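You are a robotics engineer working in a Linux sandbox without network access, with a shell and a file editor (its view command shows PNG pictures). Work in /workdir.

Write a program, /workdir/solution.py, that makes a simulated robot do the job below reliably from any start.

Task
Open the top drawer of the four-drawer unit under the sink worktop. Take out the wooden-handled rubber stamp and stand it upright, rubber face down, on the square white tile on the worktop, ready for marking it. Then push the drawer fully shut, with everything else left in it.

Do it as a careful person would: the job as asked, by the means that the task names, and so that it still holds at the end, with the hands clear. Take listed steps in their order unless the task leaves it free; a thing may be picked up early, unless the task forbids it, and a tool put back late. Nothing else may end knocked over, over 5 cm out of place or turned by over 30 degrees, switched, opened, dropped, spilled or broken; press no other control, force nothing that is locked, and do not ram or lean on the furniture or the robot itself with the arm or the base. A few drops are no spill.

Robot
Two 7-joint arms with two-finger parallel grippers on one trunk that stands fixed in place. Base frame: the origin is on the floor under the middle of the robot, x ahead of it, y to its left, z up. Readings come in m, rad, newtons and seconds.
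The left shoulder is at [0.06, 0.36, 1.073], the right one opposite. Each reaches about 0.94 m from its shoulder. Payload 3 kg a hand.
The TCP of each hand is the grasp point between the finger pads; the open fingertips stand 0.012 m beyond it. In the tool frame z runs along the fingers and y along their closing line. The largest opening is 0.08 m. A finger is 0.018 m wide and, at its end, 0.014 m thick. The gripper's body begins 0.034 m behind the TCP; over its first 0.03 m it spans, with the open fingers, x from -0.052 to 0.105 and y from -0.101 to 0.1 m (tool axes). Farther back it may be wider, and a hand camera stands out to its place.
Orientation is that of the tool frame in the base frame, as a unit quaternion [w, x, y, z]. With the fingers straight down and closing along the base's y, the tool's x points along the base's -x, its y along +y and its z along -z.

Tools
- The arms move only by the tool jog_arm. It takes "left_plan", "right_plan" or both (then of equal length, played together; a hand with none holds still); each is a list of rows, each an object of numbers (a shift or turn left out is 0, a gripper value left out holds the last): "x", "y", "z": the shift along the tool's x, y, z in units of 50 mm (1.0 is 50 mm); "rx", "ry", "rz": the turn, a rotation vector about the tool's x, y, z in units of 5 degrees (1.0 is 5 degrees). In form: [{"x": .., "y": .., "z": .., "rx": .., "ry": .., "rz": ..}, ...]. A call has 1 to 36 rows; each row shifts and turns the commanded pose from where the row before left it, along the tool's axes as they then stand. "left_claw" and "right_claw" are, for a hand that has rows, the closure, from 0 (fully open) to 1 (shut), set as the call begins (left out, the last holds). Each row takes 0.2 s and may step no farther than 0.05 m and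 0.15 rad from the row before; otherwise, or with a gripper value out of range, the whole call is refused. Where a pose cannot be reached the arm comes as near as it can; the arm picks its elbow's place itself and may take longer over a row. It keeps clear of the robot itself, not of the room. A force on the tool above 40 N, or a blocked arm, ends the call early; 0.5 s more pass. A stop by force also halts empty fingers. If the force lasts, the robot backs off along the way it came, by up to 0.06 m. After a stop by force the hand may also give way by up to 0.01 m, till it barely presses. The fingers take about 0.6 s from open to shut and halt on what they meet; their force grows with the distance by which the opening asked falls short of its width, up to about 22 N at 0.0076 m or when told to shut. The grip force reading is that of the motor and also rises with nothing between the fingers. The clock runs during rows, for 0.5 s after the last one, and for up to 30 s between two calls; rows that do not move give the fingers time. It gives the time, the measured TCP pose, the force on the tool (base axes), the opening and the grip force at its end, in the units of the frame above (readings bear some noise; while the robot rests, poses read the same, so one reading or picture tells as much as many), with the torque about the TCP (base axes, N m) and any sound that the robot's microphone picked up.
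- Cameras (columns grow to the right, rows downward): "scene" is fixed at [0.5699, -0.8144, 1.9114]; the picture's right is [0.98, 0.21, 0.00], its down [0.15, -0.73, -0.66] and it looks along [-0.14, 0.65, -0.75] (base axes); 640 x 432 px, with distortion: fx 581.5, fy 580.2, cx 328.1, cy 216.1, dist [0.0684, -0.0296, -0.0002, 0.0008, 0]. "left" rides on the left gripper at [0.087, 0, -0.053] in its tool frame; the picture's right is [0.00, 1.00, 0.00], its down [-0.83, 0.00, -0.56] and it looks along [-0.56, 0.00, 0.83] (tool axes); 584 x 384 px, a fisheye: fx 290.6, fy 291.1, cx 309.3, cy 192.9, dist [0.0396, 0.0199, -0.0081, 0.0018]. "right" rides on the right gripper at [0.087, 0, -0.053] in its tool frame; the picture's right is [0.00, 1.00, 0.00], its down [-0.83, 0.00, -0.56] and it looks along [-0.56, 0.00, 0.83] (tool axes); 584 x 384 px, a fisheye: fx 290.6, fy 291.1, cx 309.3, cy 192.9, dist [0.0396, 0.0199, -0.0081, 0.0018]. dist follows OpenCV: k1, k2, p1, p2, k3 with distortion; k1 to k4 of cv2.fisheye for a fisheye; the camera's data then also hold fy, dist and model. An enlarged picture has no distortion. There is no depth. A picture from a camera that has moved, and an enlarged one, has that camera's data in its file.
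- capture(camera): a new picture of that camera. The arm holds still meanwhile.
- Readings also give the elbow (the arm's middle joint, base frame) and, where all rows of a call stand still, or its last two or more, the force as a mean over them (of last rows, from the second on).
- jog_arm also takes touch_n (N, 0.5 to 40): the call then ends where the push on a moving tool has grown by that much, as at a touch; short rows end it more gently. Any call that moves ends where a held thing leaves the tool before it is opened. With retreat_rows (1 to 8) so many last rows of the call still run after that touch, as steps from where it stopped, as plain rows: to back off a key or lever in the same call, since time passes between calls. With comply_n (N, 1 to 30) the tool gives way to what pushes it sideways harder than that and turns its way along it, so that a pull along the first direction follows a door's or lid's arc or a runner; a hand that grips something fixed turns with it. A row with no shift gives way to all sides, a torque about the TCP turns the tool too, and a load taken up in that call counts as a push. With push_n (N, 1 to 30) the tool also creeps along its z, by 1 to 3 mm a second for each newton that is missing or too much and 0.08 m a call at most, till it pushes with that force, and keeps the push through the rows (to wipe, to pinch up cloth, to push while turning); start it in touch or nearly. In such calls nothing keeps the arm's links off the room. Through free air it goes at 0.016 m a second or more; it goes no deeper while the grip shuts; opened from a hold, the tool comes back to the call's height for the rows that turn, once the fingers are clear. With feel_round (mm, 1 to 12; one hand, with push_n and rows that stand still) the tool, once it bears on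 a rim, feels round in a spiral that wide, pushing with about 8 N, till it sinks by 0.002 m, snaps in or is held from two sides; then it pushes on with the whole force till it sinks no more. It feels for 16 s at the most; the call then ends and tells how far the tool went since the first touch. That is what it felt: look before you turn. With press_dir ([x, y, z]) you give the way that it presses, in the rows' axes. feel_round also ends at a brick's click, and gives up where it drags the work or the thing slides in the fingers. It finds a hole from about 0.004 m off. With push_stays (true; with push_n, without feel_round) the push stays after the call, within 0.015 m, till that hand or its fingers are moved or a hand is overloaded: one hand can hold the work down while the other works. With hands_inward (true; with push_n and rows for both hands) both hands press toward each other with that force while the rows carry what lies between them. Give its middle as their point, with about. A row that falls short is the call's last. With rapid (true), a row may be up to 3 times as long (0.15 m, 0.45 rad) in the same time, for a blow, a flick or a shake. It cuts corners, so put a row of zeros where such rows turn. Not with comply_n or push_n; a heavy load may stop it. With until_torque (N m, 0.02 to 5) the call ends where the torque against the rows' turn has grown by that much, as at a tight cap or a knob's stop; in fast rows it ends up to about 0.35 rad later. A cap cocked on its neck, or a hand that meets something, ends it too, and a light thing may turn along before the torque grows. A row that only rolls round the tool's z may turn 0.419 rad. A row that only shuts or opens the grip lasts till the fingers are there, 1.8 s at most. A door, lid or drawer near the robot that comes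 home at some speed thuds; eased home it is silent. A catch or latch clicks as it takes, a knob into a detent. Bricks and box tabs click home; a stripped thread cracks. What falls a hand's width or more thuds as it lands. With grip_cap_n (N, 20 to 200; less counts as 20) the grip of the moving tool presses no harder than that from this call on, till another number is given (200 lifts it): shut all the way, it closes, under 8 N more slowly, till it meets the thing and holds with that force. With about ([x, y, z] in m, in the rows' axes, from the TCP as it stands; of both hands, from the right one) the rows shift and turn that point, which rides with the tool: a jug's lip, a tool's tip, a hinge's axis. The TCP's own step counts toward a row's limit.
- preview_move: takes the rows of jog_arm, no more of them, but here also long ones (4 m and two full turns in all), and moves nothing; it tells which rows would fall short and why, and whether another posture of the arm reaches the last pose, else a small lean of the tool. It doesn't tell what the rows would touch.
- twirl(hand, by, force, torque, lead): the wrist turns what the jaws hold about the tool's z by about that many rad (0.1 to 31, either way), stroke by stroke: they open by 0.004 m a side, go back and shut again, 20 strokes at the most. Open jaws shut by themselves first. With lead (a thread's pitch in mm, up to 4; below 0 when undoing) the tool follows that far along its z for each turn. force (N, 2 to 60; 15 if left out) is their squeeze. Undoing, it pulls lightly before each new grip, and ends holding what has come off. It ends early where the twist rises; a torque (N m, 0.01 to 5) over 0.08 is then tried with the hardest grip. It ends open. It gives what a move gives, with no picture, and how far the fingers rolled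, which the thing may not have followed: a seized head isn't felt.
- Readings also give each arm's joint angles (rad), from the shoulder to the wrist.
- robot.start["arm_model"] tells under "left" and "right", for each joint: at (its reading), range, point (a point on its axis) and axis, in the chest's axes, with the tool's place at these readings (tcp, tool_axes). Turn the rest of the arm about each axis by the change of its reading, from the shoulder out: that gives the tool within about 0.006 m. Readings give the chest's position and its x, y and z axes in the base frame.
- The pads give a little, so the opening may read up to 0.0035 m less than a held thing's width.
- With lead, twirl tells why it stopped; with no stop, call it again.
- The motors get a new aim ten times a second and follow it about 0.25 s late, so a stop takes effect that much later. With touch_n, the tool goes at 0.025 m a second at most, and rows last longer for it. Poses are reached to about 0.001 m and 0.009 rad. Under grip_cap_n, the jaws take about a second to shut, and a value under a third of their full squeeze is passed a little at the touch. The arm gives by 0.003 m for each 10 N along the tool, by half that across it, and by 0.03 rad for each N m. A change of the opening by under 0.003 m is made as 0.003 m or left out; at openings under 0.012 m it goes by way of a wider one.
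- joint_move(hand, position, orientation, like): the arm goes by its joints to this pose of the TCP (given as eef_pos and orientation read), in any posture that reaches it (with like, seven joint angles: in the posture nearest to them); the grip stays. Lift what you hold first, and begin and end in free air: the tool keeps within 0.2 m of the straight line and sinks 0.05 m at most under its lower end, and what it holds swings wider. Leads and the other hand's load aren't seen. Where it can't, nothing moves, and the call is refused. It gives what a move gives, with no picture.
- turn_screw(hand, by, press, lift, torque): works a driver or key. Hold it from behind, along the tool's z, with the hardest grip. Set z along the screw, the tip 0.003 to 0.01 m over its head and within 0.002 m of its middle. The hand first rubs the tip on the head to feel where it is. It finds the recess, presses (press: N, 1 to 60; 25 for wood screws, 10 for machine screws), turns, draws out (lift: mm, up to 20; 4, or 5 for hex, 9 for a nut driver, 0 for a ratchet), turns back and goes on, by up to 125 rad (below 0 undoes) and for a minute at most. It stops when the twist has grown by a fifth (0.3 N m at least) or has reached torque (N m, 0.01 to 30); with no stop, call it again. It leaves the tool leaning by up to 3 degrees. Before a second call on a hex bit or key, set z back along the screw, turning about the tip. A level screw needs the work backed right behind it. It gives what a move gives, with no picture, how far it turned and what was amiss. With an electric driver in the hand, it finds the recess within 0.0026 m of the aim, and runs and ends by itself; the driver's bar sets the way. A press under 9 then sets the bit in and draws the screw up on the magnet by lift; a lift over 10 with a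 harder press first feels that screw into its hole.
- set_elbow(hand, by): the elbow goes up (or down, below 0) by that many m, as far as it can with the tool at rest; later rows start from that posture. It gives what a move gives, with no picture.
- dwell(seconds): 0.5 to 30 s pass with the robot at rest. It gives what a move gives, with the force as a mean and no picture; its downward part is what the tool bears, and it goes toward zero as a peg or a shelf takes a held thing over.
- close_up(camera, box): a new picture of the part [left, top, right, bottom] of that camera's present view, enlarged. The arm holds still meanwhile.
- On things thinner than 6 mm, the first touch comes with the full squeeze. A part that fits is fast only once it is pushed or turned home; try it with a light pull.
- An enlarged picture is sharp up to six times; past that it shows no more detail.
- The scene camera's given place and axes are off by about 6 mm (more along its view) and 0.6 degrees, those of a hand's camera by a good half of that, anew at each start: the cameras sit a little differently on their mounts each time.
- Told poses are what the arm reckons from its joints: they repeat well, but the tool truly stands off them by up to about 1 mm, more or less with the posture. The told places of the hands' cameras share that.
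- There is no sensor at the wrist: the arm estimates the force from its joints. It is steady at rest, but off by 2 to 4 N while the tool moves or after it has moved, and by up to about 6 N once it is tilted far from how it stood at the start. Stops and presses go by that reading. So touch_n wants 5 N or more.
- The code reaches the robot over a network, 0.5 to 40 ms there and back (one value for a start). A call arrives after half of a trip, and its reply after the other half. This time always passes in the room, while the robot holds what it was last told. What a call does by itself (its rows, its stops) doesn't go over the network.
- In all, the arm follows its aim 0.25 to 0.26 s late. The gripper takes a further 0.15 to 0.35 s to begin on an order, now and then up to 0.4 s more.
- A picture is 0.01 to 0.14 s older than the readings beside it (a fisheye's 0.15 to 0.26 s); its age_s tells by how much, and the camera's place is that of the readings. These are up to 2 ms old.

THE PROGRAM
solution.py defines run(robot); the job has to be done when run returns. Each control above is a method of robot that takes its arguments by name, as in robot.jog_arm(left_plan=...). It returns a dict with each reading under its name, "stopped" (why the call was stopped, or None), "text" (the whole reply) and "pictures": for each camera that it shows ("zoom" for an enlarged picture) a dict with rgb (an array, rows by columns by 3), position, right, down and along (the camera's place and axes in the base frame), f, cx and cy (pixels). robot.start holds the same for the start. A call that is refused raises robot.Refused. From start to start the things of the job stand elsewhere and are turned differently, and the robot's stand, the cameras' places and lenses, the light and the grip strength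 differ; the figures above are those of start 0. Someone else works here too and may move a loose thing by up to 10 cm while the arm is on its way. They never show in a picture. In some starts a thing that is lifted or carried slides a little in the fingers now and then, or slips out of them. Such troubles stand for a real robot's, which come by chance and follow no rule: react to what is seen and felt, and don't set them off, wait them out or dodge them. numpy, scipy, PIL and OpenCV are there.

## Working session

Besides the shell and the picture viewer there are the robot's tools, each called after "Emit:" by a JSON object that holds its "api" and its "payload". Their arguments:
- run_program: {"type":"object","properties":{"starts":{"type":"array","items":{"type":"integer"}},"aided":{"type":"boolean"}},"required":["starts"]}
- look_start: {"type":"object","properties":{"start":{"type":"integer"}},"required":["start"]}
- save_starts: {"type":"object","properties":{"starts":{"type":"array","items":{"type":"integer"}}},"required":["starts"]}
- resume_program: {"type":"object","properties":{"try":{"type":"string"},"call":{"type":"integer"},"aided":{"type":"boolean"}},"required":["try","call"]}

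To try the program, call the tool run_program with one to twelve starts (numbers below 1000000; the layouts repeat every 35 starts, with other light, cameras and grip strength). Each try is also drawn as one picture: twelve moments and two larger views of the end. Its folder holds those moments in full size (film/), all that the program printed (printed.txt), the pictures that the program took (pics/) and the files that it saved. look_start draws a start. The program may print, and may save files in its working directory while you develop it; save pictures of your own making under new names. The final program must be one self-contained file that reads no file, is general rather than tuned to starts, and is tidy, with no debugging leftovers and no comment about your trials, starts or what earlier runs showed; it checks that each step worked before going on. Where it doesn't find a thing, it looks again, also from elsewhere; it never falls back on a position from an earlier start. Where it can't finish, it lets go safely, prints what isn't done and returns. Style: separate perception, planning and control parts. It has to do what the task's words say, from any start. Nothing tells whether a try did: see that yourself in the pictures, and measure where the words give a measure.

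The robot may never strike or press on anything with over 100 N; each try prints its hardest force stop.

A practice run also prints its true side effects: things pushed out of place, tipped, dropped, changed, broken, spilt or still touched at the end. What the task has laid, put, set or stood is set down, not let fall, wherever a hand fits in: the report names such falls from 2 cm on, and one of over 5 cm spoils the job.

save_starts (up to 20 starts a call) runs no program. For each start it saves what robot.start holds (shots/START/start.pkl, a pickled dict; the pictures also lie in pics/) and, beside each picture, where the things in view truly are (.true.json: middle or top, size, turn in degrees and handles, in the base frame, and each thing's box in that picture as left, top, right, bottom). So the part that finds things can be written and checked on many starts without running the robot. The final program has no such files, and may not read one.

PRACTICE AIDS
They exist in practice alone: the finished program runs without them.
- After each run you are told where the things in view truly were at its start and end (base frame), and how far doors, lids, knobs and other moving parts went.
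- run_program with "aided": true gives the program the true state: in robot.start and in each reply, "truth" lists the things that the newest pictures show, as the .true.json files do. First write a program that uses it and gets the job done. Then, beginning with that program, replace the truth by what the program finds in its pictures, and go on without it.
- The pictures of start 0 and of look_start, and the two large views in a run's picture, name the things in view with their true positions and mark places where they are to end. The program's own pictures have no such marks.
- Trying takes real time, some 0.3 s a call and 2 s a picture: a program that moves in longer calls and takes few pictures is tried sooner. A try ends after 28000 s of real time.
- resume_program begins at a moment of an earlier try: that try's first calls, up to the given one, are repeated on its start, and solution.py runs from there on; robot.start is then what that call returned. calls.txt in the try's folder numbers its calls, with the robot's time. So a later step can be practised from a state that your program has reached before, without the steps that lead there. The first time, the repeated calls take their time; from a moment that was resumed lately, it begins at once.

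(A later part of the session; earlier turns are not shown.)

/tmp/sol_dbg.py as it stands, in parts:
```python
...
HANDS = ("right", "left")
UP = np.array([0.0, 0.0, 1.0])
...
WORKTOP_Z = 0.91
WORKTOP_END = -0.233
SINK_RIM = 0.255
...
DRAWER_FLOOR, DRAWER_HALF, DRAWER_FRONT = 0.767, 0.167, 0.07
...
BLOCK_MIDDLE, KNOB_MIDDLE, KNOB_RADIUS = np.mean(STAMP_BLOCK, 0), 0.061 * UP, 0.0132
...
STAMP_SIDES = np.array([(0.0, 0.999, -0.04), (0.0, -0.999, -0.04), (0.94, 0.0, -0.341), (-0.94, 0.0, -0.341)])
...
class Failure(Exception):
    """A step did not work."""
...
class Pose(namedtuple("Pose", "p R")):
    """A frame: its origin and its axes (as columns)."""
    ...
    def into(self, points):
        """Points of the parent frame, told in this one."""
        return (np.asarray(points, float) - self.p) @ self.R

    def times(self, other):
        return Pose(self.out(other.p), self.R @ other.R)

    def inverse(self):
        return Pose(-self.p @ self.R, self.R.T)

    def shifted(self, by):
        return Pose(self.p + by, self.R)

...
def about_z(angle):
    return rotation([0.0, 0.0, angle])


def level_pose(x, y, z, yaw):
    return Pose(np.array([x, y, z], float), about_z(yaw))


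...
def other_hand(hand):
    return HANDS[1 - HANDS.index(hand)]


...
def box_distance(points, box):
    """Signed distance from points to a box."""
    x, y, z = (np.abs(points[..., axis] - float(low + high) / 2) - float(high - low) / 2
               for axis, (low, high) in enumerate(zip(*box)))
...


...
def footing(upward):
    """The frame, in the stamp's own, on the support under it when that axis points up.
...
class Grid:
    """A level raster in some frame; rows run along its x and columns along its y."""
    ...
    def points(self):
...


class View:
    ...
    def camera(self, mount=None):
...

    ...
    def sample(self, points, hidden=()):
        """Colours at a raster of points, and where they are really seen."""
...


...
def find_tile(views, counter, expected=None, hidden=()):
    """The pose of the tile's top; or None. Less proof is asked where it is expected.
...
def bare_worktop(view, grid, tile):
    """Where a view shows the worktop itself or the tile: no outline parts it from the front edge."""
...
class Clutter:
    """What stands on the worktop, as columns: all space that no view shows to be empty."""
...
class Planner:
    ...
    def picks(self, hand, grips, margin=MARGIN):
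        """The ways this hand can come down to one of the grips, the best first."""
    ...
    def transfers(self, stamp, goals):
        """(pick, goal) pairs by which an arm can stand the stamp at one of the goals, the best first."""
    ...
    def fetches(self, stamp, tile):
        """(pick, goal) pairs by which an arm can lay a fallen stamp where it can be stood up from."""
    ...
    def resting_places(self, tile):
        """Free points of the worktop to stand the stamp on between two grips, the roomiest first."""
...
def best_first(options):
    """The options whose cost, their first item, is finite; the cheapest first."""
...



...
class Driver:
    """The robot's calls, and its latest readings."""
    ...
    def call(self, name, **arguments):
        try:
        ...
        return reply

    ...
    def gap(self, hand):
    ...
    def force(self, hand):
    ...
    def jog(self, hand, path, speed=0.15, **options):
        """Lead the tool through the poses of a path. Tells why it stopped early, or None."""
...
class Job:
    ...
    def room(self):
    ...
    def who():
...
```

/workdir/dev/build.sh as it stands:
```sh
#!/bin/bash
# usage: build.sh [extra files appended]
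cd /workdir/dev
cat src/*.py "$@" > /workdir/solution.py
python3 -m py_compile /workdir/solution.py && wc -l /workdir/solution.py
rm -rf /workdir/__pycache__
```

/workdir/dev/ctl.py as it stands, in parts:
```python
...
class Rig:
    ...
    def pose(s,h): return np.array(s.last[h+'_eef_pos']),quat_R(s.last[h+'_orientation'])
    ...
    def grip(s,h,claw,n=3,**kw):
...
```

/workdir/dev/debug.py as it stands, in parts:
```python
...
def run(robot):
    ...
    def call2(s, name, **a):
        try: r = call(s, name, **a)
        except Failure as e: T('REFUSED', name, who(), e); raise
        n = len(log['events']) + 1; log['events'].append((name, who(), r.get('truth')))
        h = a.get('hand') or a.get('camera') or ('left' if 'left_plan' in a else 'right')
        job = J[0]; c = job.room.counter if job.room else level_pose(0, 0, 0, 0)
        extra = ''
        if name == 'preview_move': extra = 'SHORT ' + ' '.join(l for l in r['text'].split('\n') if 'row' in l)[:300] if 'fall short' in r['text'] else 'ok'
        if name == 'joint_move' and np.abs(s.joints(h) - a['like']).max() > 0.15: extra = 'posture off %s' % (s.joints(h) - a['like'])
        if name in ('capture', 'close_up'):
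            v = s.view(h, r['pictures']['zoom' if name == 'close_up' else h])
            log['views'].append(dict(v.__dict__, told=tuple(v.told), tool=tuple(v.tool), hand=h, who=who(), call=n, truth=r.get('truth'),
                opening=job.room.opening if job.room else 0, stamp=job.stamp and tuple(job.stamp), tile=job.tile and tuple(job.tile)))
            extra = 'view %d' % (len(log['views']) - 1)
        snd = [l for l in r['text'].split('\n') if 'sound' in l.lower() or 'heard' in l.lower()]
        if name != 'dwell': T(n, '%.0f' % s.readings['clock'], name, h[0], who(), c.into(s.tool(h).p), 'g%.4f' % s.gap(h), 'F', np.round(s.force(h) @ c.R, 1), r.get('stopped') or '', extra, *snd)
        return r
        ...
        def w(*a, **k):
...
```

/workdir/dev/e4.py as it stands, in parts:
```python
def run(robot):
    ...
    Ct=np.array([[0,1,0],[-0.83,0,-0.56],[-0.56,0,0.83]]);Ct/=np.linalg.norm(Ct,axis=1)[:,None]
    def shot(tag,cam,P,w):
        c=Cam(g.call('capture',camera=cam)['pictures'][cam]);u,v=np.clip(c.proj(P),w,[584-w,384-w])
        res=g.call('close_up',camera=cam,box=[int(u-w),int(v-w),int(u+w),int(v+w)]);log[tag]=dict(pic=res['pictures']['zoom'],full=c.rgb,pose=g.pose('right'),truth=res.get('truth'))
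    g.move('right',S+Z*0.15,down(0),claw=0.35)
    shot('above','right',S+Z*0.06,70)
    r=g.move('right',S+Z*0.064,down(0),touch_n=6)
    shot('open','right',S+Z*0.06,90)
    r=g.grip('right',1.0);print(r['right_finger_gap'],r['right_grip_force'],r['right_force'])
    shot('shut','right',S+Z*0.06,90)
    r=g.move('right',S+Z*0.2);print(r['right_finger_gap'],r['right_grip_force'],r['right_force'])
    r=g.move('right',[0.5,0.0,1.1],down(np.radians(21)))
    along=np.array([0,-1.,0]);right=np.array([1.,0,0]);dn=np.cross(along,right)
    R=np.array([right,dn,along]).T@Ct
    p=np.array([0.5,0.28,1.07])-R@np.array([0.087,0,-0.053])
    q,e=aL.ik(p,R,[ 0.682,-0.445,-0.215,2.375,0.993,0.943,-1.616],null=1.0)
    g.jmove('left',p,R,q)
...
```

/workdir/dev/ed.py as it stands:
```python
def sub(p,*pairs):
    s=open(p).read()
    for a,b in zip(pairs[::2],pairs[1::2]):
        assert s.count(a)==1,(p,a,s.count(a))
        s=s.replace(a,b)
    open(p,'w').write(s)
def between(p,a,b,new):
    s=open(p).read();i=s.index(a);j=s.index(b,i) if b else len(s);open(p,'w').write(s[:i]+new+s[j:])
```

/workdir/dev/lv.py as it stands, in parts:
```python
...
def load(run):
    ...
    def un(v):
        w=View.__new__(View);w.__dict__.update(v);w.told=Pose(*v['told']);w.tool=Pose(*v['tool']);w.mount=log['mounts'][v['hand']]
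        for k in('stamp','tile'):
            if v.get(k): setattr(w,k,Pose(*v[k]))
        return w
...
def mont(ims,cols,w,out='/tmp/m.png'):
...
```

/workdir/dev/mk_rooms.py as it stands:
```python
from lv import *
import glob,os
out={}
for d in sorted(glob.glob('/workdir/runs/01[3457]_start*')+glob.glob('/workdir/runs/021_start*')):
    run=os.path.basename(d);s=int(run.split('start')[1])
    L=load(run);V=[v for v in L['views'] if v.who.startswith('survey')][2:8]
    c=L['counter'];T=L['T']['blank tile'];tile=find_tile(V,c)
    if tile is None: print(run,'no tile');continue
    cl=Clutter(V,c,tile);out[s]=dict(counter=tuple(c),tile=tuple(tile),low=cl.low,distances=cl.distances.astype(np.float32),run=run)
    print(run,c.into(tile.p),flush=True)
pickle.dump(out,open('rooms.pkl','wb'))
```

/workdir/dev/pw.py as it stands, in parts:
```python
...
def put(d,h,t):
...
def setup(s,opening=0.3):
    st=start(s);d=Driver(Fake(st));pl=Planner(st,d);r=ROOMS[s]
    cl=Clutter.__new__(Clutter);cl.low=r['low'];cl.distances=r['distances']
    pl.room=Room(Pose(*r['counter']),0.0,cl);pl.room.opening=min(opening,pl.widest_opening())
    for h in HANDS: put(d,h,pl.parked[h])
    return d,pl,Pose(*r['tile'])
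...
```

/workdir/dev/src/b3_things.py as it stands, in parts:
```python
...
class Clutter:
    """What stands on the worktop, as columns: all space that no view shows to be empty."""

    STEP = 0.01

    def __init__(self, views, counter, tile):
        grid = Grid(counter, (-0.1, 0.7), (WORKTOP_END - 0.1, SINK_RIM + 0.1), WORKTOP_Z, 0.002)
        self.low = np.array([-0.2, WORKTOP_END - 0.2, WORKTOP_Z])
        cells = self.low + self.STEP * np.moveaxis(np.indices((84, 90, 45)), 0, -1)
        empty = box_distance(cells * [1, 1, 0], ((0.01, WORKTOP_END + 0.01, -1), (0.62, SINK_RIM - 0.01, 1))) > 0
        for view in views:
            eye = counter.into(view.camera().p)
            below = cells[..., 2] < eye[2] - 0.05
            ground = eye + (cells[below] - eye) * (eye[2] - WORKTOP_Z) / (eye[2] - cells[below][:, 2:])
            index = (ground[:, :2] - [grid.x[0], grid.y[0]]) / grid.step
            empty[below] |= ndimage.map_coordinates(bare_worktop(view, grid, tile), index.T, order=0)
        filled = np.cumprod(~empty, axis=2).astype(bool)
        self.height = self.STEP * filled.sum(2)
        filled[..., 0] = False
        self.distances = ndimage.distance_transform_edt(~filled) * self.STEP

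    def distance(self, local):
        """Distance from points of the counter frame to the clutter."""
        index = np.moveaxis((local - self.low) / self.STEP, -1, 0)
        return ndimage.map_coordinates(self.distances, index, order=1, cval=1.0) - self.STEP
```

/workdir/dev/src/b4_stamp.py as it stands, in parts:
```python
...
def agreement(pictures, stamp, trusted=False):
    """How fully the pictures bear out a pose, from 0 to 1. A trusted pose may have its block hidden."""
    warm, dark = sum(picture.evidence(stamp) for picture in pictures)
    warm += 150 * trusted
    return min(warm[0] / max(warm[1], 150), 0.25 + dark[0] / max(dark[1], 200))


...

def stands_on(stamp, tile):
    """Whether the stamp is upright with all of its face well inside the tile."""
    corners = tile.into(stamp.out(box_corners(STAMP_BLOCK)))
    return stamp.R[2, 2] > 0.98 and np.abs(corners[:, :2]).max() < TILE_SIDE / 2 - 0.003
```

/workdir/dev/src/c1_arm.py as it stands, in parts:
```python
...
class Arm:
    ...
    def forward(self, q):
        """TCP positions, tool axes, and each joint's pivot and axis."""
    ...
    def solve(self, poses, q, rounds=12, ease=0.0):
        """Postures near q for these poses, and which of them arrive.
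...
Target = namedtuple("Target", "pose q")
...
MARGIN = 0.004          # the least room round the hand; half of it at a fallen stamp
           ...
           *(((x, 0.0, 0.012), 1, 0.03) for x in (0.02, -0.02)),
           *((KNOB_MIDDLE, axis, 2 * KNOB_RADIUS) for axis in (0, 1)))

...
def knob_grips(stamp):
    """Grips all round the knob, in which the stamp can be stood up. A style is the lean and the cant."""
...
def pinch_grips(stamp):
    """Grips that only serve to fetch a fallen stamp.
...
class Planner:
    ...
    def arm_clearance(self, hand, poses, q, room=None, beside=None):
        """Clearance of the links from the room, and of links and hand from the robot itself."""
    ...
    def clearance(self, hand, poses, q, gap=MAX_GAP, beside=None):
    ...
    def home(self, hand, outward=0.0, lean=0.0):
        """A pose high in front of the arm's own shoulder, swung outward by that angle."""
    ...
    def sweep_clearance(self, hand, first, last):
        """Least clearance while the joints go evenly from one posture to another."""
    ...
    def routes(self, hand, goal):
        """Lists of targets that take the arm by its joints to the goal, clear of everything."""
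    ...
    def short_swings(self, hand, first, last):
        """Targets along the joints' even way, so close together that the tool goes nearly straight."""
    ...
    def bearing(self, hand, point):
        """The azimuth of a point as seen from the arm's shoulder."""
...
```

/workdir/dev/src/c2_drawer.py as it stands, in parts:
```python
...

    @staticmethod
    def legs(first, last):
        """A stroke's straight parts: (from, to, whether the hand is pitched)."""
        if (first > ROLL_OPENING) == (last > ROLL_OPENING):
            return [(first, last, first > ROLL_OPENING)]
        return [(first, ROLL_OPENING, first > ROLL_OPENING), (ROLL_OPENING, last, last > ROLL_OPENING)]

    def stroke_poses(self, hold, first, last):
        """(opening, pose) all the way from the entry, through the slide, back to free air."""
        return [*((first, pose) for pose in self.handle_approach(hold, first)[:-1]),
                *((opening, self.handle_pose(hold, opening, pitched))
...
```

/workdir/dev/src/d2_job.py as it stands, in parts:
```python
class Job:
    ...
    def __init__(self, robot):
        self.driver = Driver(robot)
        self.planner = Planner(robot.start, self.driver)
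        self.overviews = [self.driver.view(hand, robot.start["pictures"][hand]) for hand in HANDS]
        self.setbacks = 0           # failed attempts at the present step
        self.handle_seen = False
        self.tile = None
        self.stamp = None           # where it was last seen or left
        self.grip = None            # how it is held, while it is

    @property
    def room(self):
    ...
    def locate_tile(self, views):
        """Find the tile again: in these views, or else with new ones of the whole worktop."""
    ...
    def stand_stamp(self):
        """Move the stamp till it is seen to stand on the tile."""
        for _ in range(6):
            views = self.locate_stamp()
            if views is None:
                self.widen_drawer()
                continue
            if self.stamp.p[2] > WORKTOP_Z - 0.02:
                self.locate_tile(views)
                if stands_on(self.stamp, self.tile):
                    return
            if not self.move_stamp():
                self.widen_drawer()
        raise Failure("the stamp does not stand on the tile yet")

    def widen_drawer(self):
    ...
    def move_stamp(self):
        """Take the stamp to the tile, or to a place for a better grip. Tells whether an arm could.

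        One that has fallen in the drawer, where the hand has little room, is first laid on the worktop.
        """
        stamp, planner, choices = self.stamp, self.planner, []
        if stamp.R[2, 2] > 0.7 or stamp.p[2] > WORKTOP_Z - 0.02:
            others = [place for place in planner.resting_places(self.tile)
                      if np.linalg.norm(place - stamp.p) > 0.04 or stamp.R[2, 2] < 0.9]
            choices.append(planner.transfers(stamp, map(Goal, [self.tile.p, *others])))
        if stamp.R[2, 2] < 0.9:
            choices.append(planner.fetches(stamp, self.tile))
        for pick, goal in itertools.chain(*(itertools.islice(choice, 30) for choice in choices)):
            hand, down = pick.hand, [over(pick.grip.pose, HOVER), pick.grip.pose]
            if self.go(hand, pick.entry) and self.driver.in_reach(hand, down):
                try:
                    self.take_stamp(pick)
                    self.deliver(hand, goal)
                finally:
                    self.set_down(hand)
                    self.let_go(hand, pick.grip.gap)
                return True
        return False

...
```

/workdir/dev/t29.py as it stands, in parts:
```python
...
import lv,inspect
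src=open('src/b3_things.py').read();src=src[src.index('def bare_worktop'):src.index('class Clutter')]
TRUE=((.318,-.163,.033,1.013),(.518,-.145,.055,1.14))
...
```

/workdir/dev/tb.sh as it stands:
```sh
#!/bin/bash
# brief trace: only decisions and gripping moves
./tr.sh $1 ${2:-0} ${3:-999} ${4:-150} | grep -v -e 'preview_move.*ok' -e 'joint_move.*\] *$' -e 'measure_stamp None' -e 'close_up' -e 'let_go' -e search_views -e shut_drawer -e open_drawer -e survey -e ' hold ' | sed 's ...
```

```bash
cd /workdir/dev && cat > t52.py <<'EOF'
from lv import *
import glob,os
ROOMS=pickle.load(open('rooms.pkl','rb'))
def hull(views,counter,tile):
    grid = Grid(counter, (-0.1, 0.7), (WORKTOP_END - 0.1, SINK_RIM + 0.1), WORKTOP_Z, 0.002)
    low = np.array([-0.2, WORKTOP_END - 0.2, WORKTOP_Z])
    cells = low + .01 * np.moveaxis(np.indices((84, 90, 45)), 0, -1)
    empty = box_distance(cells * [1, 1, 0], ((0.01, WORKTOP_END + 0.01, -1), (0.62, SINK_RIM - 0.01, 1))) > 0
    def ground(view,pts):
        eye = counter.into(view.camera().p)
        return (eye + (pts - eye) * (eye[2] - WORKTOP_Z) / np.maximum(eye[2] - pts[..., 2:],1e-3))[...,:2]
    for view in views:
        index = (ground(view,cells) - [grid.x[0], grid.y[0]]) / grid.step
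        empty |= ndimage.map_coordinates(bare_worktop(view, grid, tile), np.moveaxis(index,-1,0), order=0)
    filled = np.cumprod(~empty, axis=2).astype(bool)
    labels,n=ndimage.label(filled[...,0])
    pts=cells[filled];lab=np.broadcast_to(labels[...,None],filled.shape)[filled];z=pts[:,2]-WORKTOP_Z
    need=np.zeros(len(pts),bool)
    for view in views:
        g=ground(view,pts);ok=(g[:,0]>0)&(g[:,0]<.6)&(g[:,1]>WORKTOP_END)&(g[:,1]<SINK_RIM)
        ok&=view.sample(counter.out(np.c_[g,np.full(len(g),WORKTOP_Z)])[None,:30000])[1][0] if len(g)<30000 else True
        _,key=np.unique(np.round(g/.02),axis=0,return_inverse=True)
        lowest=np.full(key.max()+1,9.);np.minimum.at(lowest,key,z)
        need|=ok&(z<=lowest[key])
    out=[]
    for k in range(1,n+1):
        m=lab==k
        if (labels==k).sum()>8: out.append('(%.2f,%.2f) n%d peak %.2f need %.2f/%.2f'%(*pts[m&(z<.005)][:,:2].mean(0),(labels==k).sum(),z[m].max(),(z*need)[m].max(),np.percentile(z[m&need],95)))
    return out
for s in sorted(ROOMS):
    if s%2 and s not in (13,31): continue
    r=ROOMS[s];L=load(r['run']);V=[v for v in L['views'] if v.who.startswith('survey')][2:8]
    print(s,' | '.join(hull(V,Pose(*r['counter']),Pose(*r['tile']))),flush=True)
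EOF
time python3 t52.py
```

```text
0 (0.12,0.15) n105 peak 0.12 need 0.09/0.05 | (0.22,0.08) n31 peak 0.05 need 0.00/0.00 | (0.34,-0.18) n90 peak 0.44 need 0.11/0.08 | (0.54,0.10) n150 peak 0.44 need 0.06/0.03 | (0.54,-0.16) n172 peak 0.44 need 0.05/0.03
2 (0.12,0.15) n101 peak 0.11 need 0.08/0.05 | (0.22,0.08) n22 peak 0.04 need 0.02/0.01 | (0.50,-0.07) n497 peak 0.44 need 0.16/0.06
4 (0.12,0.16) n112 peak 0.11 need 0.09/0.05 | (0.22,0.09) n19 peak 0.03 need 0.02/0.01 | (0.47,-0.17) n298 peak 0.44 need 0.16/0.06 | (0.54,0.11) n148 peak 0.44 need 0.06/0.04
6 (0.12,0.16) n112 peak 0.12 need 0.09/0.05 | (0.22,0.09) n18 peak 0.04 need 0.02/0.00 | (0.47,-0.16) n308 peak 0.44 need 0.11/0.06 | (0.55,0.11) n161 peak 0.44 need 0.06/0.04
8 (0.13,0.16) n108 peak 0.12 need 0.07/0.03 | (0.23,0.08) n17 peak 0.04 need 0.03/0.00 | (0.47,-0.17) n304 peak 0.44 need 0.13/0.05 | (0.54,0.11) n150 peak 0.44 need 0.07/0.03
10 (0.12,0.15) n109 peak 0.12 need 0.09/0.05 | (0.22,0.08) n25 peak 0.04 need 0.01/0.00 | (0.47,-0.17) n300 peak 0.44 need 0.15/0.04 | (0.54,0.11) n147 peak 0.44 need 0.07/0.03
12 (0.12,0.15) n103 peak 0.13 need 0.10/0.05 | (0.21,0.07) n10 peak 0.02 need 0.01/0.01 | (0.34,-0.18) n88 peak 0.44 need 0.09/0.07 | (0.55,0.11) n148 peak 0.44 need 0.08/0.03 | (0.54,-0.15) n182 peak 0.44 need 0.04/0.02
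13 (0.14,0.14) n142 peak 0.11 need 0.09/0.04 | (0.39,-0.19) n144 peak 0.44 need 0.16/0.14 | (0.55,0.10) n180 peak 0.44 need 0.07/0.02
14 (0.12,0.15) n100 peak 0.11 need 0.08/0.04 | (0.50,-0.07) n490 peak 0.44 need 0.12/0.05
16 (0.12,0.16) n129 peak 0.09 need 0.05/0.03 | (0.22,0.09) n28 peak 0.03 need 0.01/0.00 | (0.34,-0.18) n96 peak 0.44 need 0.13/0.11 | (0.54,0.12) n145 peak 0.44 need 0.06/0.02 | (0.54,-0.16) n171 peak 0.44 need 0.03/0.02
18 (0.12,0.15) n112 peak 0.12 need 0.08/0.04 | (0.22,0.08) n23 peak 0.04 need 0.00/0.00 | (0.47,-0.17) n303 peak 0.44 need 0.12/0.07 | (0.54,0.11) n143 peak 0.44 need 0.07/0.03
20 (0.12,0.15) n107 peak 0.11 need 0.07/0.05 | (0.22,0.09) n21 peak 0.04 need 0.00/0.00 | (0.47,-0.17) n295 peak 0.44 need 0.11/0.07 | (0.54,0.11) n146 peak 0.44 need 0.07/0.02
22 (0.12,0.14) n110 peak 0.12 need 0.09/0.05 | (0.21,0.09) n22 peak 0.02 need 0.02/0.00 | (0.50,-0.07) n465 peak 0.44 need 0.13/0.06
24 (0.12,0.16) n115 peak 0.12 need 0.08/0.04 | (0.22,0.09) n24 peak 0.04 need 0.00/0.00 | (0.47,-0.17) n297 peak 0.44 need 0.13/0.06 | (0.54,0.11) n147 peak 0.44 need 0.06/0.02
26 (0.12,0.15) n113 peak 0.12 need 0.10/0.04 | (0.22,0.09) n22 peak 0.04 need 0.01/0.00 | (0.40,-0.18) n154 peak 0.44 need 0.15/0.13 | (0.54,0.11) n148 peak 0.44 need 0.07/0.02
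28 (0.13,0.16) n116 peak 0.12 need 0.08/0.03 | (0.22,0.11) n11 peak 0.02 need 0.00/0.00 | (0.47,-0.17) n288 peak 0.44 need 0.12/0.07 | (0.54,0.11) n147 peak 0.44 need 0.07/0.02
30 (0.12,0.16) n108 peak 0.11 need 0.10/0.06 | (0.22,0.09) n17 peak 0.03 need 0.02/0.01 | (0.47,-0.17) n311 peak 0.44 need 0.17/0.06 | (0.54,0.11) n143 peak 0.44 need 0.06/0.04
31 (0.12,0.16) n106 peak 0.11 need 0.09/0.03 | (0.47,-0.16) n333 peak 0.44 need 0.13/0.05 | (0.54,0.12) n152 peak 0.44 need 0.04/0.01
34 (0.12,0.16) n103 peak 0.11 need 0.07/0.04 | (0.47,-0.16) n323 peak 0.44 need 0.11/0.07 | (0.55,0.11) n147 peak 0.44 need 0.07/0.02
real	0m7.571s
user	0m6.984s
sys	0m0.806s
```

```bash
cd /workdir/dev && cat > /tmp/e.py <<'EOF'
from ed import *
sub('src/b3_things.py','''        filled = np.cumprod(~empty, axis=2).astype(bool)
        self.height = self.STEP * filled.sum(2)
        filled[..., 0] = False
''','''        heights = self.without_peaks(np.cumprod(~empty, axis=2).sum(2))
        filled = (np.arange(45) < heights[..., None]) | (cells[..., 0] > self.BACK)
        filled[..., 0] = False
''','''    STEP = 0.01

''','''    STEP = 0.01
    BACK = 0.48     # beyond it, the views are too poor to show any space empty

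''','''    def distance(self, local):
''','''    @staticmethod
    def without_peaks(heights):
        """Steep views leave a peak of unseen space on each thing, about as high as the thing is wide."""
        blobs, count = ndimage.label(heights)
        peak, radius = (np.array(ndimage.maximum(layer, blobs, np.arange(count + 1)))
                        for layer in (heights, ndimage.distance_transform_edt(blobs)))
        return np.minimum(heights, np.maximum(peak - 2 * radius, 0.45 * peak)[blobs])

    def distance(self, local):
''')
sub('src/b4_stamp.py','''from 0 to 1. A trusted pose may have its block hidden."""''','''from 0 to 1. A trusted pose may be partly hidden."""''',
'''    warm += 150 * trusted
''','''    warm, dark = warm + 150 * trusted, dark + 100 * trusted
''')
EOF
PYTHONPATH=. python3 /tmp/e.py; ./build.sh debug.py; python3 mk_rooms.py >/dev/null; ./tr.sh 021_start6 154 160 150; python3 - <<'EOF'
from pw import *
for s in sorted(ROOMS):
    D=ROOMS[s]['distances'];print(s,(D[20:46,40:,:]<=0).sum(2).max(),end='; ')
d,pl,tile=setup(6);c=pl.room.counter;arm=pl.arms['right']
q=np.array([[0.742, 1.253, -0.607, 0.887, -0.105, -0.014, -2.41]])
tcp,tool,_,_=arm.forward(q);P=Pose(tcp[0],tool[0]).shifted(.058*UP);q,ok=arm.solve([P],q)
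print(ok,q);put(d,'right',Target(P,q[0]));d.readings['right_finger_gap']=.038
pl.room.stamp=level_pose(*tile.p,0)
print(pl.clearance('right',[P],q,.038),pl.arm_clearance('right',[P],q),len(list(pl.routes('right',pl.parked['right']))))
EOF
```

```text
1909 /workdir/solution.py
154 291 jog_arm r set_down [0.35 0.057 0.993] g0.0257 F [ 0.2 -1.2 1.2] stopped in row 6 (right hand): the arm was blocked
155 293 jog_arm r let_go [0.35 0.057 0.993] g0.0378 F [ 0.1 -1.1 1.5] 
156 294 jog_arm r let_go [0.35 0.056 1.021] g0.0378 F [-0.8 0.1 0.9] 
157 295 jog_arm r let_go [0.35 0.057 1.023] g0.0378 F [-0.8 -0.3 1.2] 
158 296 jog_arm r let_go [0.35 0.057 1.048] g0.0378 F [-0.1 -0.5 2. ] 
cpu 54 {'right': array([ 0.001, 0.001, -0.006, 0. , 0.001, 0.001]), 'left': array([-0.004, -0.002, 0.005, 0.004, 0.004, 0.003])}
0 5; 1 5; 2 5; 3 4; 4 5; 5 6; 6 5; 7 5; 8 5; 9 4; 10 5; 11 5; 12 6; 13 5; 14 5; 15 5; 16 4; 17 5; 18 5; 19 5; 20 5; 21 5; 22 5; 23 5; 24 5; 25 4; 26 5; 27 34; 28 5; 29 5; 30 5; 31 5; 34 5; [ True] [[ 0.7309  1.1364 -0.5398  0.9272 -0.1321  0.0384 -2.4784]]
[0.0413] [0.0413] 0
```

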